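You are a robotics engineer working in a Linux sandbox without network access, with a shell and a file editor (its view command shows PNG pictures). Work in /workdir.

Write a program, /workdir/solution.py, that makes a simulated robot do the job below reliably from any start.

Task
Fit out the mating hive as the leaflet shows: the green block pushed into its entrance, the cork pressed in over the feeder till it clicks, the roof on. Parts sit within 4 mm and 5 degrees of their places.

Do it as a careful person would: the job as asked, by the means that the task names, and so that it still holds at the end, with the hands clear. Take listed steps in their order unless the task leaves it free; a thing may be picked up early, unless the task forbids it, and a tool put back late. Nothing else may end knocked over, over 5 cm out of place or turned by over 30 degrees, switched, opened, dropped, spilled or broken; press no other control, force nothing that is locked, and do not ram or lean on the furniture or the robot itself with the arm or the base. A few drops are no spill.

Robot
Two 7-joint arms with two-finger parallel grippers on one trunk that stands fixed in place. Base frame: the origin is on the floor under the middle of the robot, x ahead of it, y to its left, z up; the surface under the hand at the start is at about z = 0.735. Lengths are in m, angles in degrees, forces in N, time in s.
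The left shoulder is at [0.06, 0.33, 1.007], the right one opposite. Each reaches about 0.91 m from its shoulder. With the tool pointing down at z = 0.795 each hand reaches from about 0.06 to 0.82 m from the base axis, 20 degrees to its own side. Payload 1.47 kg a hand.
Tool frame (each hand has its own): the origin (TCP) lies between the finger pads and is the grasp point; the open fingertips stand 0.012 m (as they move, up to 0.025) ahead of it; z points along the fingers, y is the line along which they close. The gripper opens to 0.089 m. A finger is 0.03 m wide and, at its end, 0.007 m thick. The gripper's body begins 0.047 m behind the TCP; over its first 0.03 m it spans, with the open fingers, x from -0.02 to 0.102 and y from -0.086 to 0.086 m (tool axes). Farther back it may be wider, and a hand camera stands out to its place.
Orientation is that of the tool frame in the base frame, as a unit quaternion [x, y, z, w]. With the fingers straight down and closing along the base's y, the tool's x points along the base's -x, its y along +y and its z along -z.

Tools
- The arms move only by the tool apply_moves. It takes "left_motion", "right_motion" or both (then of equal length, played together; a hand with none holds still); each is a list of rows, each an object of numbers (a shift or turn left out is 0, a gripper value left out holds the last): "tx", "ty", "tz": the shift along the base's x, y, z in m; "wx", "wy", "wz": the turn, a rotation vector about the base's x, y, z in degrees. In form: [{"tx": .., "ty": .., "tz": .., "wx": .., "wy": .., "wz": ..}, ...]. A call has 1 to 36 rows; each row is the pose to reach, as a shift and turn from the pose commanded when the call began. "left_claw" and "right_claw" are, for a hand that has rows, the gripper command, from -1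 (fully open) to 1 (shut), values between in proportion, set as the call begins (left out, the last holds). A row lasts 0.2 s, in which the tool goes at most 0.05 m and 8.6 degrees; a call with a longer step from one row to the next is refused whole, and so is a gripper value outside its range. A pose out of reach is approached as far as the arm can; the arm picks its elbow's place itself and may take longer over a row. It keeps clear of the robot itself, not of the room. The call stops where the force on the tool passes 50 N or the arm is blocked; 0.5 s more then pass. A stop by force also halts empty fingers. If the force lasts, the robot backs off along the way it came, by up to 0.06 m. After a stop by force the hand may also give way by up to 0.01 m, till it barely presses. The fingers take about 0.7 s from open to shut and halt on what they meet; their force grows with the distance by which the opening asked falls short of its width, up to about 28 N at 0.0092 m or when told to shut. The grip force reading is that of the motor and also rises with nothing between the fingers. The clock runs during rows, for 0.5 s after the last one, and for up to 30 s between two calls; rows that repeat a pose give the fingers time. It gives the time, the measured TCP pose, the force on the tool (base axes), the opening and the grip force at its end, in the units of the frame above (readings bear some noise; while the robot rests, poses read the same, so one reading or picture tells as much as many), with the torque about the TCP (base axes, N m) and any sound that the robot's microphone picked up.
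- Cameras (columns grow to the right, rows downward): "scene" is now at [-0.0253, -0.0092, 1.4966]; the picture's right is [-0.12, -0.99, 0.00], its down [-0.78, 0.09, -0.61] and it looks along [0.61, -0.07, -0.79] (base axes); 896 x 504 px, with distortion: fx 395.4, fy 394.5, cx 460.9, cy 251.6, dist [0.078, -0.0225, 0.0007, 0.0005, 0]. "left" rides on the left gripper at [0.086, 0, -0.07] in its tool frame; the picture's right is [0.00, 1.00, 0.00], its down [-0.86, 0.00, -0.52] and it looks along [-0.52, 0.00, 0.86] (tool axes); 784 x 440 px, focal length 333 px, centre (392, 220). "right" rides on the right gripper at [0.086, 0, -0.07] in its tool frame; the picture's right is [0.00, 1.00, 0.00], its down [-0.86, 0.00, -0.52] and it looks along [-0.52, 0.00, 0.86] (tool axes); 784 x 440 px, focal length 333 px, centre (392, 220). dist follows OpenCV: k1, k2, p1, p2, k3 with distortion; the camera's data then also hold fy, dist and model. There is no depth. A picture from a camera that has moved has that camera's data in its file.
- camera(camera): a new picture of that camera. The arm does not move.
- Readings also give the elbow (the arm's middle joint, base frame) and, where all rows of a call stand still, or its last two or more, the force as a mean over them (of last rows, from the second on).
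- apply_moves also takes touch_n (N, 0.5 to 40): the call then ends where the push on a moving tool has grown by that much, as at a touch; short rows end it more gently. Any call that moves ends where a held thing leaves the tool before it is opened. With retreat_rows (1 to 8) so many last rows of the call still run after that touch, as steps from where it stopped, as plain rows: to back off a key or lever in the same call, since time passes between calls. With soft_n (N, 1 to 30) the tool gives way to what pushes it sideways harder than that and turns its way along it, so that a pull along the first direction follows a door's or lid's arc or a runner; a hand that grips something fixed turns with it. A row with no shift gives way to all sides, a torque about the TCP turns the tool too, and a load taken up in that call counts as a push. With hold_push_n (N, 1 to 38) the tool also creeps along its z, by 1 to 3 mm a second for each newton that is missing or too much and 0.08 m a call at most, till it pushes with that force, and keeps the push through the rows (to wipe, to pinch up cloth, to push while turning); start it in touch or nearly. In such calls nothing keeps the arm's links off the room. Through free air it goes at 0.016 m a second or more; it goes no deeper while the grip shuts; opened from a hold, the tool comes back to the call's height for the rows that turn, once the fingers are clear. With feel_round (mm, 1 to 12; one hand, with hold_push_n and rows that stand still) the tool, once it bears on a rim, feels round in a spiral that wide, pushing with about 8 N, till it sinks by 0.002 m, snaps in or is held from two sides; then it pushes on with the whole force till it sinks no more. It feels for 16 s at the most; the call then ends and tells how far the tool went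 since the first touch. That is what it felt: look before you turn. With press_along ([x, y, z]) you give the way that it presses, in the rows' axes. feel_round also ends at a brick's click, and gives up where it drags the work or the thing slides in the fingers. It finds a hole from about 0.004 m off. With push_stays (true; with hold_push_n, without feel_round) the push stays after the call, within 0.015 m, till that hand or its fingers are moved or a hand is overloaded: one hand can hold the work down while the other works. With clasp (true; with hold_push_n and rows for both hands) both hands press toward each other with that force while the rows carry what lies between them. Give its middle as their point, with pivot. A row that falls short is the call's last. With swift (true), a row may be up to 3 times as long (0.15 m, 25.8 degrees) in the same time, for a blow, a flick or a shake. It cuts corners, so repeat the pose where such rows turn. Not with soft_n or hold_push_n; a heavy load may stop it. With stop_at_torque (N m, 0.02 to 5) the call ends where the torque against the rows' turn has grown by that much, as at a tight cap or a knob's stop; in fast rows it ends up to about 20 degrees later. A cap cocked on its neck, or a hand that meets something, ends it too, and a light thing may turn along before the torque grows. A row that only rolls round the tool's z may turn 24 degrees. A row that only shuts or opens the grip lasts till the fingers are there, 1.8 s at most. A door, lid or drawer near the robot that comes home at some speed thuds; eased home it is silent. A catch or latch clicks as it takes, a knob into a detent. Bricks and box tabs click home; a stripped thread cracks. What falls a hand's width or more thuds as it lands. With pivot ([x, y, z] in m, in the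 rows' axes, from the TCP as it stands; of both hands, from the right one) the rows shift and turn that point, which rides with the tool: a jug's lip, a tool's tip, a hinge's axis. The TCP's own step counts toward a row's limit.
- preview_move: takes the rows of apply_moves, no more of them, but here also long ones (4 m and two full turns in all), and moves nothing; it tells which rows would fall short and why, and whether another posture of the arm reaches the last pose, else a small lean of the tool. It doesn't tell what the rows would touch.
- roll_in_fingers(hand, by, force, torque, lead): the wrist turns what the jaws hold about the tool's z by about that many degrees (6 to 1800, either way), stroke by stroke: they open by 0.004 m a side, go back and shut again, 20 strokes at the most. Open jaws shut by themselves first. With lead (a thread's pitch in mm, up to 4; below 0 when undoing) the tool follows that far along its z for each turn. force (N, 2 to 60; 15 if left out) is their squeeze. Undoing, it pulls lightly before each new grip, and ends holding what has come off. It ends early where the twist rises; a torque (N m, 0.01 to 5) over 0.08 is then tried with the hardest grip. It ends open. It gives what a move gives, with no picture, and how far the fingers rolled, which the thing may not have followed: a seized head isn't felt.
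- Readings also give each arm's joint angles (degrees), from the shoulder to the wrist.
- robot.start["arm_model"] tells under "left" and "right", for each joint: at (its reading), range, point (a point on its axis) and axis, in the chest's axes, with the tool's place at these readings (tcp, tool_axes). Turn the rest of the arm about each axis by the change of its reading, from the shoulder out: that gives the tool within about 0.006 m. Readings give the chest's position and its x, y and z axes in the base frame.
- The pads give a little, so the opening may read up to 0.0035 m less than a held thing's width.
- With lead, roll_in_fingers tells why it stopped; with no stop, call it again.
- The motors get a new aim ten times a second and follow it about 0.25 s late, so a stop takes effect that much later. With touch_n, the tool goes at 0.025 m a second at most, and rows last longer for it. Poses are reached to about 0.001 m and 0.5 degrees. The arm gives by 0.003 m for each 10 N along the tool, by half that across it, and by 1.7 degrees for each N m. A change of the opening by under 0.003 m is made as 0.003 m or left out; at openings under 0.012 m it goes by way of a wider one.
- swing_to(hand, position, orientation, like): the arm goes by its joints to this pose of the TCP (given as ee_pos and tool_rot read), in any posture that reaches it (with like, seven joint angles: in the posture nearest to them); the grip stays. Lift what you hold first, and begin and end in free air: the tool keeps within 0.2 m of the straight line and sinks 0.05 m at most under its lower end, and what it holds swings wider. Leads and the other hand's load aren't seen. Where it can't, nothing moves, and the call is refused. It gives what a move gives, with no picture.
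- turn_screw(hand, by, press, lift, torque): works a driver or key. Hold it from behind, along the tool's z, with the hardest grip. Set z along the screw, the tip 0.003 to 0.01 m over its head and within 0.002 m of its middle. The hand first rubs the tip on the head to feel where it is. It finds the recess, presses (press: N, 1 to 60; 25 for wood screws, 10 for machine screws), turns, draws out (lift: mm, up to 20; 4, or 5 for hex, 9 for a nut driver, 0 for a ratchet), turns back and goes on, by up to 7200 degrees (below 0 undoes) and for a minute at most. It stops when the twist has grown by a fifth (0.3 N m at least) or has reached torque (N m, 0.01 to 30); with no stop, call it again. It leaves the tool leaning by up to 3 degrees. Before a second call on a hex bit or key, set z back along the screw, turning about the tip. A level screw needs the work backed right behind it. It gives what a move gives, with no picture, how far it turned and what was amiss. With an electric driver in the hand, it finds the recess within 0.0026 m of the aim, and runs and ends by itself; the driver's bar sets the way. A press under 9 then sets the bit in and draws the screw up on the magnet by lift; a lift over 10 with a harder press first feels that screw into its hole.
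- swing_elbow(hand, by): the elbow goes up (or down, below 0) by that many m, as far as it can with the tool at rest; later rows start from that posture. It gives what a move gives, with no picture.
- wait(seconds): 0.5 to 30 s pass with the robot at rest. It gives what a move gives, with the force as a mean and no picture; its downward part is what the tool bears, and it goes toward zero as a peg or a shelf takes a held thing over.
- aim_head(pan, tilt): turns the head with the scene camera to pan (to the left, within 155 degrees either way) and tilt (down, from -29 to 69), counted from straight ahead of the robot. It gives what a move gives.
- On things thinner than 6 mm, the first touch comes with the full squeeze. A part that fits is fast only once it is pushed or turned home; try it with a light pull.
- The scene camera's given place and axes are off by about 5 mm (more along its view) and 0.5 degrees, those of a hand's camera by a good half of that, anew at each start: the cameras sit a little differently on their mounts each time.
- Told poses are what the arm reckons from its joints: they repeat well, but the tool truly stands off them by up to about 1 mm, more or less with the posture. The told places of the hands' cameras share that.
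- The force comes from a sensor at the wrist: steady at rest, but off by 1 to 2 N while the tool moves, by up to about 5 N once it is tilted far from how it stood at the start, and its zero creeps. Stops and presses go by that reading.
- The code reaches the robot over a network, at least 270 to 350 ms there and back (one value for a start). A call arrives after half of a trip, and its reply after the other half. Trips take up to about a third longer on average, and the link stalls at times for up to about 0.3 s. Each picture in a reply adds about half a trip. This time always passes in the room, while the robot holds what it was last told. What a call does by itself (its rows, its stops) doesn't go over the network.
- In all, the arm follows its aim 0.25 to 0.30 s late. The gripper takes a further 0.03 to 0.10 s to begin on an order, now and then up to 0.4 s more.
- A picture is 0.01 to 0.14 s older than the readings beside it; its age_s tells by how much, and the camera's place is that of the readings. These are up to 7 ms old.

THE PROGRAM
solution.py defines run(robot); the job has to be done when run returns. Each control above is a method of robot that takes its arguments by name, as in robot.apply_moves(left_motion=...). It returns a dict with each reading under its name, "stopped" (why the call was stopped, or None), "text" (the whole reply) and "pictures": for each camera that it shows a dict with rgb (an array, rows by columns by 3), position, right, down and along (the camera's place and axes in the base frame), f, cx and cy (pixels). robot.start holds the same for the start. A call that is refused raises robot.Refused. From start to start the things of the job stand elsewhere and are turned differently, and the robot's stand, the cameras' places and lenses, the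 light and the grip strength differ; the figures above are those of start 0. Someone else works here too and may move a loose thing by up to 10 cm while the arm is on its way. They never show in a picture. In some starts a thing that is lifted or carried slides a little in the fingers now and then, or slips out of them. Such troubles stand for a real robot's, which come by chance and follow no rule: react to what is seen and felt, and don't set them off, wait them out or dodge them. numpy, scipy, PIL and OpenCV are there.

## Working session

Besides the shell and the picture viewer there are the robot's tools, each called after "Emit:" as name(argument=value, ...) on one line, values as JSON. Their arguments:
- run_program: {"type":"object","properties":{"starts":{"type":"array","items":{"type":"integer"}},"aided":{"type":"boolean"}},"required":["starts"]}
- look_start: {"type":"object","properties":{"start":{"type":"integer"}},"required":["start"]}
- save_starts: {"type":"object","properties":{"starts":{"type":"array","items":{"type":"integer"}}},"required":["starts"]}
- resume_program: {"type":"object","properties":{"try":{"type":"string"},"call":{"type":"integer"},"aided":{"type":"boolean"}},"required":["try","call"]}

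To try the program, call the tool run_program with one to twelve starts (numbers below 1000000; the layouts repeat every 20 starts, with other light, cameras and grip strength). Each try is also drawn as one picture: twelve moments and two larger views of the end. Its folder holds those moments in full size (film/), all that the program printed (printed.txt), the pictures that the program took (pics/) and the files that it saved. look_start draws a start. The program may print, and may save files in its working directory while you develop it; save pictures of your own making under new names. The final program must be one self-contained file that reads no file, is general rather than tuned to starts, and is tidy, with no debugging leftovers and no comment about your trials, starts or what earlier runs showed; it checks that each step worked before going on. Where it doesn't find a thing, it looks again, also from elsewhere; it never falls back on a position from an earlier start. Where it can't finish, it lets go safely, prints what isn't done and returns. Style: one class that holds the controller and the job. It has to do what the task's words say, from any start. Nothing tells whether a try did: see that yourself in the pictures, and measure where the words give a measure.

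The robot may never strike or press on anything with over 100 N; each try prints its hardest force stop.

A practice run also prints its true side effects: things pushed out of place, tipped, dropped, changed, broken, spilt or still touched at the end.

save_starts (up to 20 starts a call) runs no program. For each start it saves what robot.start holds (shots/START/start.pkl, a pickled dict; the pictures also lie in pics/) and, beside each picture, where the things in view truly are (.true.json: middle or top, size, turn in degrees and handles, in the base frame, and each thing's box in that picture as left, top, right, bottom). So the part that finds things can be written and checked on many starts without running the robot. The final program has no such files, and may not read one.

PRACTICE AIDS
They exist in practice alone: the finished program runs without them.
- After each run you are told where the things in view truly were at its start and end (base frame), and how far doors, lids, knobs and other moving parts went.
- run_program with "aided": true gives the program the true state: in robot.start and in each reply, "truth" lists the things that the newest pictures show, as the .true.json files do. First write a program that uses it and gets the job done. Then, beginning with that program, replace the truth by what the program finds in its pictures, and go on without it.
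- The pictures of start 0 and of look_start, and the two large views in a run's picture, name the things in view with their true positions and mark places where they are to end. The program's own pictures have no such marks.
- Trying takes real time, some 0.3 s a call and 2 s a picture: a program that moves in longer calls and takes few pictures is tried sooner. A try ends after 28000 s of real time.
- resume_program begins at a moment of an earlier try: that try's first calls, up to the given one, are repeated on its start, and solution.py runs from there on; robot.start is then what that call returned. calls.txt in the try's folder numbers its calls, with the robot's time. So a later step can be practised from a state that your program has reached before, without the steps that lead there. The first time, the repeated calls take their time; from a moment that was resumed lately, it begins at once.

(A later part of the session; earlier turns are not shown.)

```bash
cd /workdir/dev && sed -n 461,920p src/50_job.py
```

```text
                or self.crowded(part.shape, before, 4, part, self.hive)):
            return np.inf
        top = self.cruising(before @ grip.tool, part, grip.tool)
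        return self.effort(hand, [where @ grip.tool, before @ grip.tool], top, grip.width + 5, self.obstacles(part))

    def crowded(self, shape, where, margin, *but):
        """Whether a shape in this pose comes within a margin of the known things, but for the given ones."""
        points = carried(where, shape.points)
        return any(room(points, t.shape, t.pose) < margin or room(carried(t.pose, t.shape.points), shape, where, 1) < 0
                   for t in self.obstacles(*but))

    def to_edge(self, points):
        """How far the outermost of the points lies within the charted ground."""
        cells = np.round((np.atleast_2d(points) - CELLS[0, 0])[:, 1::-1] / 10)
        return self.ground[tuple(np.clip(cells, 0, np.array(self.ground.shape) - 1).astype(int).T)].min()

    def picks(self, thing):
        """The ways to take a thing as it lies, the best first."""
        holder = self.holder(thing)
        if holder:
            return [Record(hand=holder, grip=changed(holder.grip, tool=holder.grasp), cost=0.0)]
        found = [Record(hand=hand, grip=grip, cost=grip.cost + self.pick_cost(hand, thing, thing.pose, grip))
                 for hand, grip in product(self.hands, thing.grips + (thing.rescue if thing.fallen else []))]
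        return sorted((pick for pick in found if pick.cost < np.inf), key=lambda pick: pick.cost)

    def direct_plan(self, part, picks):
        """The best of the picks with which the part can go into the hive, with its seat; or None."""
        best = None
        for pick, seat in product(picks, part.seats):
            if best and pick.cost > best.cost - 0.5:
                break
            cost = pick.cost + self.seat_cost(pick.hand, part, seat, pick.grip)
            if cost < (best.cost if best else np.inf):
                best = Record(thing=part, hand=pick.hand, grip=pick.grip, seat=seat, spot=None, cost=cost)
        return best

    def free_slots(self, part):
        """The empty places for a frame or the excluder in the rack and in the hive, as (base, pose)."""
        places = [(base, place) for name in RACK_PLACES if name[:5] == part.name[:5]
                  for base, place in ((self.rack, RACK_PLACES[name]), (self.hive, self.things[name].seats[0]))]
        return [(base, base.pose @ place) for base, place in places if base.pose is not None
                and not any(near(base.pose @ place, t.pose, 15, 181) for t in self.obstacles(part))]

    def table_spots(self, part, rest):
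        """The poses, turned as `rest`, in which a part can lie on the open table; the handiest come first."""
        corners = carried(rest, part.shape.corners - part.shape.middle)
        rest = raised(rest, TABLE - corners[:, 2].min()) @ pose(-part.shape.middle)
        cells, to_edge = CELLS[::4, ::4, :2].reshape(-1, 2), self.ground[::4, ::4].ravel()
        way = norm(cells - self.hive.pose[:2, 3], axis=1) + norm(cells - (400, 0), axis=1)
        order = np.argsort(way - 3 * np.minimum(to_edge, 120))
        cells = cells[order][to_edge[order] > np.ptp(corners[:, :2], axis=0).min() / 2 + 10]
        spots = (shifted(*cell) @ turned(z=yaw) @ rest for cell in cells for yaw in range(0, 360, 45))
        return (spot for spot in spots
                if self.to_edge(carried(spot, part.shape.corners)) and not self.crowded(part.shape, spot, 20, part))

    def parking_places(self, part, picks, rest):
        """Where a part can be set down, turned as `rest`: the base, the pose and the picks that are fit for it."""
        middle, thin = pose(part.shape.middle), part.name == "excluder"
        square = [pick for pick in picks if not (pick.grip.slanted or pick.hand.doubts or slant(rest) > 1)]
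        for (base, slot), turn in product(self.free_slots(part), part.turns):
            if base is self.rack or not thin:
                yield base, slot @ turned(z=turn) @ middle @ rest @ inv(middle), picks if thin else square
        if not thin:
            yield from ((None, spot, picks) for spot in islice(self.table_spots(part, rest), 240))

    def parking_plans(self, part, picks, rest=np.eye(4)):
        """For each free slot and spot, the best of the picks with which a part can be set down, turned as `rest`."""
        picks = [pick for pick in picks if lean(rest @ pick.grip.tool) < MOST_LEAN][:20]
        for base, spot, able in self.parking_places(part, picks, rest) if picks else []:
            risk = 0 if base else 4 * (part.name in RACK_PLACES) + max(0, 120 - self.to_edge(spot[:3, 3])) / 20
            plans = [Record(thing=part, hand=p.hand, grip=p.grip, base=base, spot=spot,
                            cost=p.cost + risk + self.pick_cost(p.hand, part, spot, p.grip)) for p in able]
            yield from [plan for plan in sorted(plans, key=lambda plan: plan.cost)[:1] if plan.cost < np.inf]

    def relay_plan(self, part, picks, onward, rest=np.eye(4)):
        """How to set a part down, turned as `rest`, where one of the onward picks can take it over; or None."""
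        onward = [pick for pick in onward if lean(rest @ pick.grip.tool) < MOST_LEAN]
        options = []
        for plan in self.parking_plans(part, picks, rest) if onward else []:
            plan.cost += min(p.cost + self.pick_cost(p.hand, part, plan.spot, p.grip) for p in onward)
            if plan.cost < np.inf:
                options.append(plan)
            if len(options) == 10:
                break
        return min(options, key=lambda plan: plan.cost, default=None)

    def all_picks(self, grips):
        return [Record(hand=hand, grip=grip, cost=grip.cost) for hand, grip in product(self.hands, grips)]

    def part_plan(self, part):
        """How to bring a part into the hive, or else to a spot from which it can go there; or None."""
        picks = self.picks(part)
        onward = (self.direct_plan(part, [pick]) for pick in self.all_picks(part.grips))
        return self.direct_plan(part, picks) or self.relay_plan(part, picks, filter(None, onward))

    def righting_plan(self, part):
        """How to stand a held or fallen part upright, or else lay it on its side or its head on the way there."""
        picks = self.picks(part)
        plan, goals = next(self.parking_plans(part, picks), None), [np.eye(4)]
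        for rests in (part.sides, [turned(x=180)]):
            onward = self.all_picks(g for g in part.rescue if any(lean(goal @ g.tool) < MOST_LEAN for goal in goals))
            plan = plan or next(filter(None, (self.relay_plan(part, picks, onward, rest) for rest in rests)), None)
            goals = rests
        return plan

    def room_plan(self, part):
        """The least slide of the hive after which the part can be fitted, or None."""
        here, picks = self.hive.pose, self.picks(self.hive)
        moves = product(range(-125, 126, 25), range(-125, 126, 25), (0, 14, -14, 28, -28, 45, -45, 65, -65, 90, -90))
        for x, y, turn in sorted(moves, key=lambda m: np.hypot(m[0] / 45, m[1] / 45) ** 2 + (m[2] / 28) ** 2)[1:]:
            way = [between(here, spun(shifted(x, y) @ here, turn), share) for share in (1, 0.8, 0.6, 0.4, 0.2)]
            if (not self.to_edge(carried(way[0], self.hive.shape.corners))
                    or any(self.crowded(self.hive.shape, p, 8 if p is way[0] else 2, self.hive) for p in way)):
                continue
            able = (p for p in picks if all(self.pick_cost(p.hand, self.hive, w, p.grip) < np.inf for w in way))
            pick = next(able, None)
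            if pick and all(self.fits_with_hive_at(part, where) for where in way[:2]):
                return Record(thing=self.hive, hand=pick.hand, grip=pick.grip, base=None, spot=way[0], cost=pick.cost)
        return None

    def fits_with_hive_at(self, part, where):
        here = self.hive.pose
        self.put(self.hive, where)
        plan = self.part_plan(part) or part.fallen and self.righting_plan(part)
        self.put(self.hive, here)
        return bool(plan)

    def plan(self, part):
        """The next move for a part: into the hive, to a better spot, out of the hand, or of the hive itself."""
        missing = [t.name for t in (self.hive, self.rack, part) if t.pose is None]
        if missing:
            raise Setback(f"the {missing[0]} can't be found")
        holder = self.holder(part)
        plan = holder and holder.doubts and self.righting_plan(part) or self.part_plan(part)
        if not plan and (holder or part.fallen):
            plan = self.righting_plan(part)
        if not plan and not holder:
            plan = self.room_plan(part)
        if not plan:
            raise Setback(f"there is no room to fit the {part.name}")
        return plan

    # ---- handling

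    def take(self, hand, thing, grip):
        """Looks at a thing from above and, unless it lies otherwise than planned, closes the fingers on it."""
        planned = thing.pose
        self.observe(self.look_at(hand, thing, planned @ grip.tool), thing)
        if len(thing.turns) > 2:
            thing.pose = thing.pose @ turned(z=yaw_of(inv(thing.pose) @ planned))
        if not near(thing.pose, planned, 6, 4):
            return False
        goal = thing.pose @ grip.tool
        entry = approach(goal, grip)
        self.travel(hand, entry if norm((entry - goal)[:2, 3]) > 1 else self.above(hand, goal), grip.opening)
        if not self.sink(hand, goal, step=2.0 if grip.slanted else 5.0) and not near(hand.pose, goal, 2.5, 3):
            self.move(hand, [raised(entry, max(0, hand.pose[2, 3] - goal[2, 3]))], step=10)
            raise self.snag(goal, f"the fingers met something on their way to the {thing.name}")
        self.set_fingers(hand, 0)
        if not max(grip.width - 5, 0.6) < hand.opening < grip.width + 3:
            self.set_fingers(hand, grip.opening)
            self.move(hand, [entry], step=10)
            raise self.lose(thing, f"the fingers missed the {thing.name}", thing.fallen or bool(thing.base))
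        off = inv(goal) @ hand.pose
        hand.holds, hand.grip = thing, grip
        hand.grasp = grip.tool @ pose(off[:3, 3] * (1, 0, 1), turn_of(off) * (0, 1, 0))
        loose, thing.base, thing.fallen = thing.fallen or thing.name == "block", None, False
        if loose:
            self.work_free(hand)
        return True

    def work_free(self, hand):
        """Draws the held part sideways where it would rub on other things on its way up."""
        part = hand.holds
        points = np.vstack([carried(part.pose, part.shape.points),
                            carried(hand.pose, finger_shape(round(hand.grip.width)).points)])

        def rubbing(shift):
            way = [(*shift * share, 1) for share in (0.3, 0.6, 1)] + [(*shift, z) for z in (6, 15, 30, 60, 90)]
            return norm(shift) / 5 + sum(4 - room(points + p, t.shape, t.pose, 4) for p in way for t in self.obstacles(part))

        shifts = [size * turned(z=yaw)[:2, 0] for size in (0, 6, 12, 24) for yaw in yaw_of(part.pose) + np.arange(0, 360, 45)]
        shift = min(shifts, key=rubbing)
        if shift.any():
            self.nudge(hand, (*shift, 0.5), step=2)

    def let_go(self, hand):
        hand.holds, hand.doubts = None, False
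        self.set_fingers(hand, hand.grip.width + 5)
        self.move(hand, [approach(pose(hand.offset) @ hand.aim, hand.grip)], step=8)
        self.rise(hand)

    def peeking(self, hand, tool):
        """A pose beside this one from which the camera sees past the held part."""
        part = hand.holds
        sides = [self.above(hand, tool @ shifted(y=way * part.aside)) for way in (-1, 1)]
        return min(sides, key=lambda side: strain(hand.side, side) + norm(side[:2, 3] - SHOULDERS[hand.side][:2]) / 100
                   + 9 * self.crowded(part.shape, side @ inv(hand.grasp), 12, part))

    def line_up(self, hand, base, place):
        """Brings the held part above a place in the hive or the rack, checking both by sight."""
        for _ in range(3):
            goal = self.above(hand, base.pose @ place @ hand.grasp)
            self.travel(hand, self.peeking(hand, goal) if hand.holds.aside else goal)
            view = self.look(hand.side)
            self.observe_held(view, hand)
            self.observe(view, base)
            if near(goal, self.above(hand, base.pose @ place @ hand.grasp), 10, 4):
                return
            if base is self.hive and self.seat_cost(hand, hand.holds, place, self.picks(hand.holds)[0].grip) == np.inf:
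                break
        raise Setback(f"the {hand.holds.name} can't be lined up")

    def look_again(self, hand, base):
        """Renews the poses of the held part and its goal from close by, as far as they show."""
        view = self.look(hand.side)
        self.observe_held(view, hand)
        result = self.confirm(view, base)
        if result and near(result.pose, base.pose, 6, 3):
            self.put(base, result.pose)

    def jiggle(self, hand):
        """Circles with a light push, wider and wider, till a part that rests on an edge sinks. Tells if it did."""
        start, angles = pose(hand.offset) @ hand.aim, np.radians(np.arange(0, 541, 30))
        for radius in (1.8, 3.0, 4.2):
            circle = [shifted(radius * np.cos(a), radius * np.sin(a), -2.2) @ start for a in angles]
            self.move(hand, circle + [raised(start, -2.2)] * 2)
            if hand.pose[2, 3] < start[2, 3] - 1.3:
                return True
        return False

    def lower_into(self, hand, base, place):
        """Lowers the held part till it rests in its place, feeling about for the way in."""
        part = hand.holds
        for _ in range(2):
            self.line_up(hand, base, place)
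            self.travel(hand, self.above(hand, base.pose @ place @ hand.grasp))
            if part.name.startswith("frame") and self.sink(hand, base.pose @ raised(place, 32) @ hand.grasp):
                self.look_again(hand, base)
            goal = base.pose @ place @ hand.grasp
            self.move(hand, [raised(goal, hand.pose[2, 3] - goal[2, 3])], step=10)
            for _ in range(4):
                if self.sink(hand, raised(goal, -9), 3.5, 3.5):
                    break
                if hand.pose[2, 3] - goal[2, 3] < part.slack:
                    return self.let_go(hand)
                if not self.jiggle(hand):
                    break
        hand.doubts = True
        raise self.snag(goal, f"the {part.name} doesn't go into its place")

    def slide_block(self, hand, seat):
        """Sets the block on the landing board, lets it settle flat and slides its tongue into the entrance."""
        before = shifted(y=-22) @ seat
        self.line_up(hand, self.hive, seat)
        self.travel(hand, self.hive.pose @ raised(before, 6) @ hand.grasp)
        self.look_again(hand, self.hive)
        self.move(hand, [self.hive.pose @ raised(before, 4) @ hand.grasp], step=3)
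        in_air = self.sink(hand, self.hive.pose @ raised(before, -6) @ hand.grasp, 2, 1.2)
        if in_air or hand.holds.pose[2, 3] > (self.hive.pose @ seat)[2, 3] + 5:
            hand.doubts = True
            raise Setback("the block doesn't come to rest on the landing board")
        self.set_fingers(hand, hand.grip.width + 5)
        self.set_fingers(hand, 0)
        self.nudge(hand, 23 * self.hive.pose[:3, 1], step=2)
        self.let_go(hand)

    def push_block(self, hand, seat):
        """Pushes the block home from behind with shut fingers, if there is room for that."""
        block = self.things["block"]
        gap = (seat - inv(self.hive.pose) @ block.pose)[1, 3]
        back = pose(-(gap + 8) * self.hive.pose[:3, 1])
        ends = [self.hive.pose @ seat @ grip.tool for grip in grips((0, -33, 17), 0, 0, 0, (-8, -16, -22, 15, 22, 30))]
        costs = [apart(end, hand.pose)[1] / 30
                 + self.effort(hand, [end, back @ end], self.cruising(back @ end), 0, self.obstacles(block)) for end in ends]
        if min(costs) == np.inf:
            return
        end = ends[np.argmin(costs)]
        self.travel(hand, back @ end, 0)
        self.move(hand, [end], step=1.5)
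        self.nudge(hand, -6 * self.hive.pose[:3, 1], step=3)
        block.pose = self.hive.pose @ seat

    def press_cork(self, hand, seat):
        """Presses the cork down with shut fingers, harder and harder till it clicks."""
        top = self.hive.pose @ seat @ shifted(z=24)
        tools = [top @ turned(z=yaw) @ DOWN @ turned(y=tilt) @ shifted(x=12 * np.sign(tilt), z=-fingertip(0))
                 for yaw in range(0, 360, 30) for tilt in (0, 12, 24)]
        tool = min(tools, key=lambda t: lean(t) / 6 + apart(t, hand.pose)[1] / 90
                   + self.effort(hand, [raised(t, 6)], raised(t, 60), 0, self.obstacles()))
        self.travel(hand, raised(tool, 25), 0)
        rest = hand.force
        if self.sink(hand, raised(tool, -6), 3, 2):
            raise Setback("the cork isn't in the hole")
        pressing = True
        while pressing and not self.clicked and norm(hand.force - rest) < 47 and hand.pose[2, 3] > tool[2, 3] - 12:
            pressing = self.nudge(hand, (0, 0, -1.5 if norm(hand.force - rest) > 32 else -4), step=2)
        self.nudge(hand, (0, 0, 50), step=8)

    def inspect(self, hand, part, seat):
        """Looks at a part that has been let go in the hive, and gives its pose there."""
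        view = self.look_at(hand, part, raised(hand.pose, -35))
        hive = self.confirm(view, self.hive)
        if hive:
            self.put(self.hive, hive.pose)
        views = [self.past_things(view, part)]
        results = [match(views, part.shape, self.hive.pose @ seat, SEATED, (5, 3, 2, 2)),
                   match(views, part.shape, part.pose, (5, 5, 1, 0.5, 0.5, 2), (16, 8, 4, 2)),
                   match(views, part.shape, part.pose, ANYHOW, (20, 10, 5, 2))]
        bottom = carried(self.hive.pose @ seat, part.shape.corners)[:, 2].min()
        results = results[:2] + [r for r in results[2:] if carried(r.pose, part.shape.corners)[:, 2].min() > bottom - 3]
        result = next(r for r in results if r.count >= 0.8 * max(r.count for r in results))
        if part.name == "board":
            result = right_way_round(views, part.shape, result)
        if result.share < 0.3:
            raise self.lose(part, f"the {part.name} didn't stay in the hive")
        part.pose = result.pose
        return inv(self.hive.pose) @ part.pose

    def fit_block(self, hand, block, seat):
        self.slide_block(hand, seat)
        place = self.inspect(hand, block, seat)
        for _ in range(3):
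            if near(place, seat, 1.8, 3) or abs((place - seat)[0, 3]) > 5:
                break
            self.push_block(hand, seat)
            before, place = place, self.inspect(hand, block, seat)
            if near(place, before, 1.5, 5):
                break
        return place

    def fit_cork(self, hand, cork, seat):
        """Puts the cork into the board's hole and presses it; the click tells that it is home."""
        board = self.things["board"]
        place, self.clicked = board.place @ inv(board.seats[0]) @ seat, False
        self.lower_into(hand, self.hive, place)
        for _ in range(3):
            if not self.clicked and near(self.inspect(hand, cork, place), place, 6, 181):
                self.press_cork(hand, place)
        if not self.clicked:
            raise self.lose(cork, "the cork doesn't click")
        return place

    def fit(self, hand, seat):
        """Puts the held part into its seat and checks that it sits there."""
        part = hand.holds
        if part.name == "block":
            place = self.fit_block(hand, part, seat)
        elif part.name == "cork":
            place = seat = self.fit_cork(hand, part, seat)
        else:
            self.lower_into(hand, self.hive, seat)
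            place = self.inspect(hand, part, seat)
        if not self.accept(part, place, seat):
            raise self.lose(part, f"the {part.name} doesn't sit right")

    def accept(self, part, place, seat):
        """Notes a part as fitted if this pose in the hive is close enough to its seat. Tells whether it is."""
        place = raised(place, max(0, (seat - place)[2, 3]))
        cocked = part.aside and np.ptp(carried(place, box(100, 60, [0]))[:, 2]) > 4
        if near(place, seat, 3.5, 4) and not cocked:
            part.base, part.place, part.fitted = self.hive, place, True
        return part.fitted

    def found_in_seat(self, part):
        """Whether a part that had got lost has turned up right in its seat. The cork would still need its click."""
        found = part.fallen and part.name != "cork" and part.pose is not None and self.hive.pose is not None
        return found and any(self.accept(part, inv(self.hive.pose) @ part.pose, seat) for seat in part.seats)

    def set_down(self, hand, base, spot):
        """Sets the held part down on the table or in a slot, or slides the held hive."""
        thing = hand.holds
        if thing is self.hive:
            self.move(hand, [spot @ hand.grasp], step=8)
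            self.let_go(hand)
            self.observe(self.look_at(hand, thing, hand.pose), thing)
        elif base:
            place = inv(base.pose) @ spot
            self.lower_into(hand, base, place)
            thing.base, thing.place, thing.fallen = base, place, bool(slant(spot) > 10)
            self.follow()
        else:
            self.travel(hand, self.above(hand, spot @ hand.grasp))
            self.observe_held(self.look(hand.side), hand)
            goal = spot @ hand.grasp
            self.travel(hand, self.above(hand, goal))
            in_air = self.sink(hand, raised(goal, 8), 3) and self.sink(hand, raised(goal, -12), 1.5, 1.5)
            if in_air or not near(hand.pose, goal, 18, 5):
                raise self.snag(goal, f"the {thing.name} can't be set down there", 2)
            self.let_go(hand)
            thing.pose, thing.fallen = spot, thing.name in RACK_PLACES or bool(slant(spot) > 10)

    def carry_out(self, plan):
        self.park(self.other(plan.hand))
        if plan.hand.elbow_roll > 60 and not plan.hand.holds:
            self.park(plan.hand)
        if plan.hand.holds or self.take(plan.hand, plan.thing, plan.grip):
            if plan.spot is None:
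                self.fit(plan.hand, plan.seat)
            else:
                self.set_down(plan.hand, plan.base, plan.spot)

    def install(self, part):
        """Works on a part till it is fitted; after a setback it looks over the table and plans anew."""
        self.snags, setbacks, unsure = [], 0, self.ground is None
        for _ in range(24):
            try:
                if unsure:
                    self.survey()
                unsure = False
                if not self.found_in_seat(part):
                    self.carry_out(self.plan(part))
            except (Setback, self.robot.Refused):
                setbacks, unsure = setbacks + 1, True
                if setbacks == 8:
                    raise
            if part.fitted:
                return
        raise Setback(f"the {part.name} can't be brought to the hive")

    def order_notches(self):
        """Gives the notches farthest from the rack to the first frames, so the nearer stay free to pass them on."""
        frames = [part for part in self.parts if part.name.startswith("frame")]
        seats = sorted((f.seats for f in frames), key=lambda s: -apart(self.hive.pose @ s[0], self.rack.pose)[0])
        for frame, frame_seats in zip(frames, seats):
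            frame.seats = frame_seats

    def clear_off(self, hand):
        """Sets down what a hand still holds, if need be right where it is, and takes the hand away."""
        with suppress(Setback, self.robot.Refused):
            if hand.holds and hand.holds.seats and self.hive.pose is not None:
                for plan in islice(self.parking_plans(hand.holds, self.picks(hand.holds)), 1):
                    self.set_down(hand, plan.base, plan.spot)
        with suppress(Setback, self.robot.Refused):
            if hand.holds:
                self.sink(hand, raised(hand.pose, TABLE - hand.pose[2, 3]))
                self.let_go(hand)
        with suppress(Setback, self.robot.Refused):
            self.park(hand)

    def run(self):
        try:
            for part in self.parts:
                if part.name == "frame 1":
                    self.order_notches()
                if not part.fitted:
                    self.install(part)
        except (Setback, self.robot.Refused) as setback:
            print(f"Stopped: {setback}. Not fitted: {', '.join(p.name for p in self.parts if not p.fitted)}.")
        for hand in sorted(self.hands, key=lambda hand: not hand.holds):
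            self.clear_off(hand)


def run(robot):
    HiveFitter(robot).run()
```

```bash
cd /workdir/dev && cat rs.py rq.py calls.py drv.py rec.py s.sh; cat r.sh; cat ed.py
```

```text
# replay from snapshots: at(run,k) -> job state just before call k's picture is used, and the view
from lg import *
from tr import *
import pickle
np.set_printoptions(suppress=True,linewidth=200,precision=2)
_c={}
class Fake:
    def __init__(s,d): s.start=d
def restore(J,blob):
    d=pickle.loads(blob)
    for n,t in d['things'].items():
        vars(J.things[n]).update(t)
        if t['base']: J.things[n].base=J.things[t['base']]
    for h,v in zip(J.hands,d['hands']):
        vars(h).update(v); h.holds=J.things[h.holds] if h.holds else None
    vars(J).update(d['rest']);J.balances={**J.balances,**{k:(np.ones(3),np.r_[v[:3],0]) for k,v in vars(J).pop('casts',{}).items()}};J.ground=old_ground(J.ground)
def data(run):
    if run not in _c:
        L=load(run);_c.clear();_c[run]=(L,pickle.load(open(folder(run)+'/snaps.pkl','rb')),HiveFitter(Fake(L[0][2])))
    return _c[run]
def at(run,k):
    L,S,J=data(run);restore(J,S[k-1])
    v=None
    for c,p in L[k][2]['pictures'].items():
        v=J.view_of(c,p);v.raw=p['rgb'];v.k=k;v.cam=c;v.truth=L[k][2].get('truth');v.hand=J.hands[c=='right']
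    return J,v
def tp(v): return truthposes(v.truth['things'] if isinstance(v.truth,dict) else v.truth)
def overlay(v,items,c=None,half=110,sc=3,found=False):
    """items: (shape,pose,hiders); crop round world point c"""
    u=v.size/2 if c is None else project(v,carried(inv(v.pose),c))
    w,h=(half,half) if np.isscalar(half) else half
    M=np.array([[sc,0,-(u[0]-w)*sc],[0,sc,-(u[1]-h)*sc]],float)
    im=cv2.warpAffine(v.raw,M,(int(2*w*sc),int(2*h*sc)),flags=cv2.INTER_CUBIC)
    im=np.clip(255*(im/255.)**0.75,0,255).astype(np.uint8)
    for shape,T,hid in items:
        e=expected_edges(changed(v,hiders=hid),shape,inv(v.pose)@T)
        for p in e.pixels:
            q=M@np.r_[p,1];cv2.circle(im,(int(round(q[0])),int(round(q[1]))),1,(255,0,0),-1)
    return tag(im,v.k)
# rq: job state from a snapshot, for offline planning
from rs import *
from top import top
def state(run,k):
    S=pickle.load(open(folder(run)+'/snaps.pkl','rb'));J=HiveFitter(Fake(shot(0)[0]));restore(J,S[min(k,max(S))]);J.snags=[];return J
def side(J,c,az,el=25,R=520,size=(520,380),tool=None):
    """a shaded picture of the known things, seen from a direction"""
    T=pose(c,(0,0,az))@turned(z=-90)@turned(x=-90-el)@shifted(z=-R)
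    v=Record(pose=T,focal=np.array([700.,700]),centre=np.array(size)/2,size=np.array(size))
    px=pixel_grid((0,0),v.size-1,1);rays=rays_through(v,px.reshape(-1,2));D=np.full(len(rays),np.inf);im=np.full((len(rays),3),70.)
    C=dict(blue=(90,140,220),red=(220,40,40),green=(30,170,60),yellow=(230,210,40),wax=(220,160,20),steel=(190,200,210),white=(240,240,240),black=(25,25,25),beech=(190,130,90),felt=(80,120,110))
    items=[(t.shape,t.pose) for t in J.obstacles()]+([(make_shape(finger_solids(tool[1])+wrist_solids()),tool[0])] if tool else [])
    for sh,P in items:
        d,f=cast(sh,inv(T)@P,rays);m=d<D;D[m]=d[m]
        col=np.array([C.get(n,(220,190,130)) for n in COLOURS])[sh.colours[f[m]]]
        im[m]=col*(0.65+0.35*(sh.normals[f[m]]@P[:3,:3].T@unit(np.array([.3,.5,.8]))))[:,None]
    return im.reshape(size[1],size[0],3).astype(np.uint8)
import sys
from lg import *
np.set_printoptions(suppress=True,linewidth=200,precision=1)
L=load(sys.argv[1]);a=int(sys.argv[2]) if len(sys.argv)>2 else 0;b=int(sys.argv[3]) if len(sys.argv)>3 else 9999
for k,(n,kw,o) in enumerate(L):
    if not a<=k<=b: continue
    s=f'{k} {n} '
    side=None
    for key,v in kw.items():
        if key.endswith('_motion'): side=key[:-7]; s+=f'{side[0].upper()}x{len(v)} {np.array(list(v[-1].values()))*[1e3,1e3,1e3,1,1,1]} '
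        elif key=='hand': side=v
        else: s+=f'{key}={np.round(v,2) if not isinstance(v,str) else v} '
    if side and f'{side}_ee_pos' in o:
        s+=f"-> t{o['time_s']} {np.array(o[side+'_ee_pos'])*1e3} F{np.array(o[side+'_contact_force'])} w{o[side+'_grip_width']*1e3:.1f}"
        if len(sys.argv)>4: s+=f" J{np.array(o[side+'_joint angles'])}"
    s+=' '+(o.get('refused') or o.get('text','').split('time_s')[0].strip().replace('\n',' '))[:260] if n!='camera' else ''
    print(s)

_S=Setback
class Setback(RuntimeError):
    def __init__(s,m):
        super().__init__(m); m and say('!! SETBACK',len(_R.log)-1,m)
class Dev(HiveFitter):
    def n(s): return f'{len(s.robot.log)-1} t{s.robot.t:.0f}'
    def survey(s,*a,**k):
        t0=_tm.process_time();super().survey(*a,**k)
        say(s.n(),'survey cpu %.0f'%(_tm.process_time()-t0),'; '.join(f'{t.name} {versus(s.robot,t)}' for t in s.things.values() if not t.base))
    def plan(s,part):
        t0=_tm.process_time();p=super().plan(part)
        say(s.n(),'PLAN',part.name,':',p.thing.name,p.hand.side,'lean %.0f cost %.1f'%(lean(p.grip.tool),p.cost),'' if p.spot is None else 'to '+six(p.spot),'cpu %.0f'%(_tm.process_time()-t0))
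        return p
    def confirm(s,view,thing):
        r=super().confirm(view,thing);s.robot.last=r;return r
    def observe(s,view,thing):
        old=thing.pose;super().observe(view,thing);r=s.robot.last
        say('  ',s.n(),'obs',thing.name,'moved %.1f %.1f'%apart(old,thing.pose),'SEARCHED' if not r else 'sh %.2f col %.2f n %d'%(r.share,r.colour,r.count),versus(s.robot,thing))
    def observe_held(s,view,hand):
        old=hand.grasp;super().observe_held(view,hand)
        say('  ',s.n(),'held',six(inv(hand.grasp)@old),'w%.1f'%hand.opening,versus(s.robot,hand.holds))
    def pin_down(s,part,views,point):
        t0=_tm.process_time();p=super().pin_down(part,views,point)
        say('  ',s.n(),'PIN',part.name,point,None if p is None else six(p)+' slant %.0f '%slant(p)+versus(s.robot,changed(part,pose=p)),'cpu %.0f'%(_tm.process_time()-t0));return p
    def take(s,hand,thing,grip):
        r=super().take(hand,thing,grip);say('  ',s.n(),'took' if r else 'REPLAN','w%.1f'%hand.opening,hand.force);return r
    def let_go(s,hand):
        say('  ',s.n(),'let go at',six(inv(s.hive.pose)@hand.holds.pose) if s.hive.pose is not None else '',hand.force);super().let_go(hand)
    def inspect(s,hand,part,*a):
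        p=super().inspect(hand,part,*a);say('  ',s.n(),'inspect',six(p),versus(s.robot,part),'| hive',versus(s.robot,s.hive));return p
def run(robot):
    global _R
    np.set_printoptions(suppress=True, linewidth=170,precision=1)
    _R=robot=Rec(robot)
    try:
        J=globals().get('Drop',Dev)(robot)
        if 'SNAP' in globals(): restore(J,SNAP); J.take_in(robot.start)
        robot.job=J
        if 'SNAP' in globals(): J.parts=J.parts
        J.run(); say(J.n(),'END' if all(p.fitted for p in J.parts) else 'GAVE UP')
    except Exception:
        say(_tb.format_exc()[-900:]); print('failed')
    finally: robot.save()

import pickle as _pk, time as _tm, traceback as _tb
_out=open('dev.txt','w')
def say(*a):
    print(*a,file=_out,flush=True)
class Rec:
    """dev only: logs every call and reply"""
    def __init__(s,robot):
        s._r=robot; s.start=robot.start; s.Refused=robot.Refused; s.log=[('start',{},s._slim(robot.start))]; s.job=None; s.snaps={}; s.truth=robot.start.get('truth'); s.t=0
    def _slim(s,o):
        d=dict(o); d['pictures']={c:{k:(v if k!='rgb' else cv2.imencode('.png',v)[1]) for k,v in p.items()} for c,p in o.get('pictures',{}).items()}
        return d
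    def snap(s):
        J=s.job
        if J: s.snaps[len(s.log)-1]=_pk.dumps(dict(things={n:{k:(v.name if k=='base' and v else v) for k,v in vars(t).items() if k not in('shape','grips','rescue','turns','solids','sides')} for n,t in J.things.items()},
            hands=[{k:(v.name if k=='holds' and v else v) for k,v in vars(h).items()} for h in J.hands],
            rest={k:v for k,v in vars(J).items() if k not in('robot','things','hands','hive','rack','leaflet','parts','reply') and not callable(v)}))
    def __getattr__(s,n):
        f=getattr(s._r,n)
        def g(**kw):
            s.snap()
            try: o=f(**kw)
            except s.Refused as e:
                say('   REFUSED',len(s.log),n,str(e)[:150])
                s.log.append((n,kw,{'refused':str(e),'pictures':{}})); raise
            if o.get('truth'): s.truth=o['truth']
            s.t=o.get('time_s',s.t)
            if o.get('heard'): say('   HEARD',len(s.log),o['heard'])
            if o.get('stopped') and 'as much as was asked' not in str(o['stopped']): say('   STOP',len(s.log),str(o['stopped'])[:150])
            s.log.append((n,kw,s._slim(o))); return o
        return g
    def save(s):
        _pk.dump(s.snaps,open('snaps.pkl','wb'))
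        for i in range(0,len(s.log),150): _pk.dump(s.log[i:i+150],open('log%s.pkl'%('_%02d'%(i//150) if i else ''),'wb'))
def restore(J,blob):
    import base64,zlib
    d=_pk.loads(zlib.decompress(base64.b64decode(blob)) if blob[:1]!=b'\x80' else blob)
    for n,t in d['things'].items():
        vars(J.things[n]).update(t)
        if t['base']: J.things[n].base=J.things[t['base']]
    for h,v in zip(J.hands,d['hands']):
        vars(h).update(v); h.holds=J.things[h.holds] if h.holds else None
    vars(J).update(d['rest']);J.balances={**J.balances,**{k:(np.ones(3),np.r_[v[:3],0]) for k,v in vars(J).pop('casts',{}).items()}};J.ground=old_ground(J.ground)
_NAMES={'hive':'hive box','excluder':'queen excluder','feeder':'feeder tub','block':'entrance block','board':'crown board','roof':'hive roof','cork':'cork','leaflet':'hive leaflet','frame':'wax frame'}
def versus(R,t):
    """error of a believed pose against the truth"""
    if t.pose is None: return 'None'
    if not R.truth: return ''
    T=R.truth['things'] if isinstance(R.truth,dict) else R.truth
    T=[x for x in T if x['name']==_NAMES.get(t.name.split()[0])]
    if not T: return 'no truth'
    c=carried(t.pose,t.shape.middle)
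    x=min(T,key=lambda x:norm(np.array(x['centre'])*1000-c));d=c-np.array(x['centre'])*1000
    m=360/len(t.turns)
    return 'err %.1f %.1f %.1f yaw %.1f tilt %s'%(*d,(yaw_of(t.pose)-x['yaw']+m/2)%m-m/2,x['tilt'])
def six(T): return '[%.1f %.1f %.1f | %.1f %.1f %.1f]'%(*T[:3,3],*turn_of(T))
def old_ground(H):
    if not isinstance(H,ConvexHull): return H
    among=np.max(CELLS[...,:2]@H.equations[:,:2].T+H.equations[:,2],axis=-1)<20
    beside=(np.abs(CELLS[...,0]-H.min_bound[0]-150)<150)&(CELLS[...,1]<H.max_bound[1]+180)&(CELLS[...,1]>H.min_bound[1]-60)
    return 10*cv2.distanceTransform((among|beside).astype(np.uint8),cv2.DIST_L2,5)
#!/bin/sh
cd /workdir/dev; date; python3 st.py $1 | sed 's/; the commanded pose is now the measured one//; s/!! SETBACK/!!/; s/ out of the fingers//' | grep -v "STOP.*left the tool\|HEARD.*thud\|PLAN.*: hive" | cut -c1-150; python3 a1.py $1 | sed 's/ [a-z]*[0-9]*:1\b//g'
#!/bin/sh
cd /workdir/dev; export OMP_NUM_THREADS=1 OPENBLAS_NUM_THREADS=1; rm -f /workdir/pics/a.png; ./build.sh; python3 "$@"
def sub(p,a,b):
    s=open(p).read();assert s.count(a)==1,(s.count(a),a);open(p,'w').write(s.replace(a,b))
def between(p,a,b,new):
    s=open(p).read();i=s.index(a);j=s.index(b,i);open(p,'w').write(s[:i]+new+s[j:])
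G,SH,VI,RE,J=['src/%s.py'%n for n in('10_geometry','20_shapes','30_vision','40_reach','50_job')]
```

```bash
cd /workdir/dev && ls ../runs/034_start86 ../runs/034_start86/pics | head -70; grep -n "exclu" ../runs/034_start86/dev.txt | head -40
```

```text
../runs/034_start86:
calls.txt
dev.txt
film
film.png
log.pkl
log_01.pkl
pics
printed.txt
snaps.pkl
solution.py

../runs/034_start86/pics:
000_left.json
000_left.png
000_right.json
000_right.png
000_scene.json
000_scene.png
007_scene.json
007_scene.png
009_left.json
009_left.png
012_left.json
012_left.png
016_right.json
016_right.png
019_right.json
019_right.png
022_right.json
022_right.png
034_right.json
034_right.png
040_left.json
040_left.png
048_left.json
048_left.png
060_right.json
060_right.png
069_right.json
069_right.png
073_right.json
073_right.png
084_right.json
084_right.png
088_right.json
088_right.png
095_right.json
095_right.png
105_right.json
105_right.png
109_scene.json
109_scene.png
111_left.json
111_left.png
113_left.json
113_left.png
117_right.json
117_right.png
119_right.json
119_right.png
122_right.json
122_right.png
124_right.json
124_right.png
126_right.json
126_right.png
129_right.json
129_right.png
135_right.json
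20:64 t196 PLAN excluder : excluder right lean 0 cost 0.4  cpu 0
21:   67 t204 obs excluder moved 1.2 0.2 sh 0.76 col 0.56 n 156 err 0.0 -0.5 0.5 yaw 0.0 tilt 0
27:!! SETBACK 82 the excluder doesn't sit right
28:   100 t284 PIN excluder [ 674.8 -335.2  785. ] [517.8 -357.7 850.6 | 0.2 0.2 -62.2] slant 0 err 1.8 -0.4 1.1 yaw -0.2 tilt 0 cpu 9
29:100 t284 survey cpu 23 hive err 1.7 -0.4 0.9 yaw -0.3 tilt 0; rack no truth; leaflet err -18.1 -0.8 1.6 yaw -0.1 tilt 0; excluder err 1.8 -0.4 1.1 yaw -0.2 tilt 0; feeder err -0.5 -0.1 -0.2 yaw -0.1 tilt 0; board err -0.6 -0.9 0.3 yaw 0.6 tilt 0; cork err -0.7 0.5 -0.0 yaw -7.0 tilt 0; roof err 1.0 -2.1 0.2 yaw -0.3 tilt 0
```

```bash
cd /workdir/dev && sed -n 15,40p ../runs/034_start86/dev.txt | cut -c1-220; echo; grep -n -B8 -A10 "doesn't sit" ../runs/034_start87/dev.txt | cut -c1-220; cat lg.py; cat tr.py
```

```text
   51 t170 held [0.0 0.1 0.8 | -0.1 -0.0 0.1] w58.0 err 1.9 -0.4 0.3 yaw -0.4 tilt 0
   51 t170 obs hive moved 0.5 0.1 sh 0.95 col 0.95 n 602 err 0.6 -0.5 1.3 yaw -0.4 tilt 0
   54 t178 held [0.1 -0.0 -0.0 | -0.0 -0.0 0.0] w58.0 err 1.9 0.0 -0.1 yaw -0.3 tilt 0
   59 t189 let go at [-35.3 -70.0 11.5 | -0.0 -0.3 0.2] [-1.7  0.3  0.8]
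   64 t196 inspect [-35.0 -71.2 11.7 | 0.1 -0.0 0.1] err 1.1 -1.3 0.9 yaw -0.4 tilt 0 | hive err 0.7 -0.7 1.2 yaw -0.5 tilt 0
64 t196 PLAN excluder : excluder right lean 0 cost 0.4  cpu 0
   67 t204 obs excluder moved 1.2 0.2 sh 0.76 col 0.56 n 156 err 0.0 -0.5 0.5 yaw 0.0 tilt 0
   70 t212 took w3.9 [-0.1 -0.3  0.5]
   73 t216 held [0.0 -0.1 -0.0 | -0.1 0.0 -0.0] w3.9 err 1.2 -0.8 4.9 yaw 0.4 tilt 1
   73 t216 obs hive moved 1.0 0.1 sh 0.87 col 0.89 n 835 err 1.6 -0.5 1.2 yaw -0.5 tilt 0
   77 t229 let go at [45.1 1.0 118.7 | -0.2 0.4 0.1] [ 0.2 -0.3  0.4]
   82 t237 inspect [45.8 4.4 118.7 | -0.1 0.2 0.2] err 5.5 0.6 5.5 yaw -0.2 tilt 0 | hive err 1.8 -0.2 1.3 yaw -0.4 tilt 0
!! SETBACK 82 the excluder doesn't sit right
   100 t284 PIN excluder [ 674.8 -335.2  785. ] [517.8 -357.7 850.6 | 0.2 0.2 -62.2] slant 0 err 1.8 -0.4 1.1 yaw -0.2 tilt 0 cpu 9
100 t284 survey cpu 23 hive err 1.7 -0.4 0.9 yaw -0.3 tilt 0; rack no truth; leaflet err -18.1 -0.8 1.6 yaw -0.1 tilt 0; excluder err 1.8 -0.4 1.1 yaw -0.2 tilt 0; feeder err -0.5 -0.1 -0.2 yaw -0.1 tilt 0; board err -0.
100 t284 PLAN feeder : feeder right lean 0 cost 0.7  cpu 0
   102 t300 obs feeder moved 1.5 0.3 sh 0.97 col 0.92 n 304 err 0.5 -0.7 0.7 yaw -0.4 tilt 0
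   105 t308 took w9.9 [ 0.3 -0.2  0.5]
   108 t315 held [-0.2 -0.2 5.6 | -0.1 0.0 -0.1] w9.9 err 1.0 -0.2 0.3 yaw -0.1 tilt 0
   108 t315 obs hive moved 0.5 0.1 sh 0.40 col 0.81 n 119 err 1.5 -0.7 1.2 yaw -0.4 tilt 0
   113 t330 let go at [76.3 1.1 10.6 | 0.2 0.2 0.2] [-0.1 -0.5  0.6]
   118 t336 inspect [76.6 0.8 11.4 | 0.0 0.2 0.3] err 1.6 -1.1 0.5 yaw -0.1 tilt 0 | hive err 1.6 -0.7 0.9 yaw -0.4 tilt 0
118 t336 PLAN frame 1 : frame 1 right lean 0 cost 0.8  cpu 0
   120 t340 obs frame 1 moved 0.6 0.1 sh 0.99 col 0.64 n 121 err 0.6 -0.4 0.5 yaw 0.0 tilt 0
   123 t347 took w16.1 [0. 0. 1.]
   STOP 125 stopped in row 9 (right hand): the held thing left the tool; the commanded pose is now the measured one

16-64 t198 survey cpu 22 hive err -0.2 -0.7 0.5 yaw -0.2 tilt 0; rack no truth; leaflet err -18.8 -1.3 1.5 yaw 0.1 tilt 0; excluder err -0.5 -0.5 0.3 yaw -0.1 tilt 0; feeder err 0.6 -1.2 -0.1 yaw 0.2 tilt 0; board err 0.
17-64 t198 PLAN excluder : excluder right lean 0 cost 0.4  cpu 0
18-   67 t217 obs excluder moved 0.9 0.1 sh 0.83 col 0.94 n 173 err -1.3 -0.2 0.2 yaw -0.0 tilt 0
19-   70 t225 took w4.1 [ 0.2 -0.6  0. ]
20-   73 t230 held [0.0 0.3 0.0 | 0.2 0.0 -0.2] w4.1 err 0.3 -0.2 5.2 yaw 0.1 tilt 0
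21-   73 t230 obs hive moved 1.5 0.4 sh 0.88 col 0.90 n 865 err -0.5 -0.2 -0.8 yaw 0.2 tilt 0
22-   77 t242 let go at [44.5 0.4 121.3 | -0.1 0.1 -0.1] [ 0.2 -0.4  0.7]
23-   82 t250 inspect [46.2 4.7 121.2 | 0.1 0.4 -0.2] err 3.6 -1.1 5.8 yaw -0.0 tilt 0 | hive err -0.7 -0.5 -0.9 yaw 0.2 tilt 0
24:!! SETBACK 82 the excluder doesn't sit right
25-   100 t301 PIN excluder [ 514.8 -222.9  785. ] [515.1 -223.7 848.6 | 0.2 -0.1 -92.0] slant 0 err -4.7 0.3 -0.9 yaw 0.0 tilt 0 cpu 8
26-100 t301 survey cpu 22 hive err -0.3 -0.5 -0.5 yaw 0.2 tilt 0; rack no truth; leaflet err -18.8 -1.3 1.5 yaw 0.1 tilt 0; excluder err -4.7 0.3 -0.9 yaw 0.0 tilt 0; feeder err 0.6 -1.1 -0.1 yaw 0.2 tilt 0; board err 0.
27-100 t301 PLAN excluder : excluder right lean 0 cost 0.4  cpu 0
28-   102 t312 obs excluder moved 0.7 0.1 sh 0.83 col 0.95 n 133 err -4.0 0.3 -0.9 yaw -0.0 tilt 0
29-   106 t321 took w4.1 [-2.2 -1.8  0.9]
30-   STOP 107 stopped in row 5 (right hand): the held thing left the tool; the commanded pose is now the measured one
31-!! SETBACK 107 the excluder slipped out of the fingers
32-   125 t371 PIN excluder [ 519.1 -221.7  785. ] [522.1 -221.4 848.6 | -0.0 -0.2 88.1] slant 0 err -1.7 -0.3 -0.9 yaw 0.1 tilt 0 cpu 7
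33-125 t371 survey cpu 21 hive err -0.4 -0.3 -0.6 yaw 0.1 tilt 0; rack no truth; leaflet err -18.8 -1.3 1.5 yaw 0.1 tilt 0; excluder err -1.7 -0.3 -0.9 yaw 0.1 tilt 0; feeder err 0.3 -1.1 -0.1 yaw 0.2 tilt 0; board err 0
34-125 t371 PLAN feeder : feeder right lean 0 cost 0.8  cpu 0
import pickle,cv2,numpy as np,glob
from scipy.spatial.transform import Rotation as Rot
def folder(run):
    a,*b=str(run).split('.')
    return glob.glob(f'/workdir/runs/{int(a):03d}_start'+(b[0] if b else '*'))[0]
def raw(d): return sum((pickle.load(open(f,'rb')) for f in sorted(glob.glob(d+'/log*.pkl'))),[])
def load(run):
    L=raw(folder(run))
    for n,kw,o in L:
        for c,p in o['pictures'].items(): p['rgb']=cv2.imdecode(p['rgb'],1)
    return L
def mont(ims,out,cols=2,sc=1):
    ims=[cv2.resize(np.ascontiguousarray(i),None,fx=sc,fy=sc,interpolation=cv2.INTER_CUBIC if sc>1 else cv2.INTER_AREA) for i in ims]
    h=max(i.shape[0] for i in ims);w=max(i.shape[1] for i in ims)
    M=np.zeros(((len(ims)+cols-1)//cols*h,cols*w,3),np.uint8)
    for k,i in enumerate(ims): M[k//cols*h:k//cols*h+i.shape[0],k%cols*w:k%cols*w+i.shape[1]]=i
    cv2.imwrite('/workdir/pics/'+out,M[...,::-1])
def tag(im,t):
    im=np.ascontiguousarray(im).copy(); cv2.putText(im,str(t),(5,28),0,1,(255,255,0),2); return im
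import json,pickle,numpy as np
from sol import *
def truthposes(things):
    P={};n=0
    for t in things:
        c=np.array(t['centre'])*1000;k=t['name']
        T=pose((c[0],c[1],t['foot_top_z'][0]*1000),(0,0,t['yaw']))
        if k=='hive box':P['hive']=T@shifted(y=20)
        elif k=='wax frame':P[f'frame {n+1}']=T@shifted(z=96);n+=1
        elif k=='queen excluder':P['excluder']=T@shifted(z=103)
        else:P[{'feeder tub':'feeder','entrance block':'block','crown board':'board','hive roof':'roof','cork':'cork','hive leaflet':'leaflet'}.get(k,k)]=T
    return P
def shot(i):
    T={}
    for c in ['scene','left','right']:
        for t in json.load(open(f'/workdir/shots/{i}/pics/000_{c}.true.json'))['things']: T[(t['name'],tuple(t['centre']))]=t
    P=truthposes(T.values());P['rack']=P['excluder']@shifted(-109,0,-113)
    return pickle.load(open(f'/workdir/shots/{i}/start.pkl','rb')),P
def old_ground(H):
    if not isinstance(H,ConvexHull): return H
    among=np.max(CELLS[...,:2]@H.equations[:,:2].T+H.equations[:,2],axis=-1)<20
    beside=(np.abs(CELLS[...,0]-H.min_bound[0]-150)<150)&(CELLS[...,1]<H.max_bound[1]+180)&(CELLS[...,1]>H.min_bound[1]-60)
    return 10*cv2.distanceTransform((among|beside).astype(np.uint8),cv2.DIST_L2,5)
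```

```bash
cd /workdir/dev && ls ../runs | tr '\n' ' '; grep -h -A1 "let go" ../runs/034_*/dev.txt | grep inspect | grep "\[4[0-9]\." | cut -c1-160
```

```text
002_start5 003_start10 004_start18 005_start18 006_start18 007_start0 007_start12 007_start18 007_start19 007_start3 007_start4 008_start18 008_start9 009_start18 009_start9 010_start18 010_start9 011_start18 011_start9 012_start0 012_start1 012_start11 012_start12 012_start3 012_start5 013_start5 014_start0 014_start1 014_start14 014_start15 014_start16 014_start2 014_start3 014_start4 014_start6 014_start8 015_start2 016_start2 017_start0 017_start14 017_start15 017_start6 017_start8 018_start13 018_start17 018_start19 018_start7 018_start9 019_start17 020_start20 020_start21 020_start22 020_start23 020_start24 020_start25 020_start26 020_start30 020_start31 020_start32 020_start36 020_start38 021_start20 021_start21 021_start23 021_start24 021_start27 021_start36 022_start24 023_start24 024_start24 025_start24 026_start40 026_start41 026_start42 026_start43 026_start44 026_start45 026_start46 026_start47 026_start48 026_start49 026_start50 026_start51 027_start52 027_start53 027_start54 027_start55 027_start56 027_start57 027_start58 027_start59 027_start60 027_start61 027_start62 027_start63 028_start19 029_start64 029_start65 029_start66 029_start67 029_start68 029_start69 029_start70 029_start71 029_start72 029_start73 029_start74 029_start75 033_start65 034_start76 034_start77 034_start78 034_start79 034_start80 034_start81 034_start82 034_start83 034_start84 034_start85 034_start86 034_start87    80 t219 inspect [44.3 -0.7 114.2 | 0.2 0.0 -180.0] err -0.9 -1.4 0.0 yaw 0.6 tilt 0 | hive err -0.7 -0.8 0.4 yaw 0.5 tilt 0
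   57 t171 inspect [44.5 0.0 114.3 | 0.1 0.0 -0.1] err 1.0 -0.3 0.7 yaw 0.4 tilt 0 | hive err 0.8 -0.7 0.9 yaw 0.5 tilt 0
   56 t164 inspect [44.9 -0.1 114.2 | 0.2 0.1 0.0] err -0.5 0.3 0.2 yaw 0.0 tilt 0 | hive err -0.4 -0.3 0.5 yaw 0.0 tilt 0
   55 t162 inspect [44.9 0.1 114.6 | 0.0 -0.1 -0.1] err 0.9 -0.1 0.2 yaw -0.0 tilt 0 | hive err 1.1 0.5 0.1 yaw 0.1 tilt 0
   56 t155 inspect [44.4 0.8 114.8 | -0.0 -0.1 0.0] err 1.4 -0.8 -0.3 yaw -0.4 tilt 0 | hive err 0.1 -0.2 -0.7 yaw 0.5 tilt 0
   82 t238 inspect [45.4 0.6 114.6 | 0.0 -0.1 -0.1] err 1.2 0.0 0.4 yaw -0.1 tilt 0 | hive err 1.2 0.7 0.3 yaw 0.1 tilt 0
   103 t280 inspect [44.8 -0.5 114.8 | 0.1 -0.2 179.8] err -0.7 -1.4 0.7 yaw 0.1 tilt 0 | hive err -0.5 -1.3 0.4 yaw -0.7 tilt 0
   73 t201 inspect [44.6 0.3 115.2 | -0.0 -0.0 0.0] err 0.4 -1.3 1.2 yaw -0.0 tilt 0 | hive err -0.1 -0.5 0.6 yaw -0.0 tilt 0
   57 t169 inspect [44.5 0.5 114.4 | 0.0 -0.1 -0.0] err -0.4 1.5 0.3 yaw -0.0 tilt 0 | hive err 0.3 1.8 0.4 yaw 0.0 tilt 0
   80 t227 inspect [44.9 0.2 114.8 | -0.0 0.0 0.2] err 0.5 -0.0 1.0 yaw -0.6 tilt 0 | hive err 0.3 -0.4 0.7 yaw 0.2 tilt 0
   82 t237 inspect [45.8 4.4 118.7 | -0.1 0.2 0.2] err 5.5 0.6 5.5 yaw -0.2 tilt 0 | hive err 1.8 -0.2 1.3 yaw -0.4 tilt 0
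   82 t250 inspect [46.2 4.7 121.2 | 0.1 0.4 -0.2] err 3.6 -1.1 5.8 yaw -0.0 tilt 0 | hive err -0.7 -0.5 -0.9 yaw 0.2 tilt 0
```

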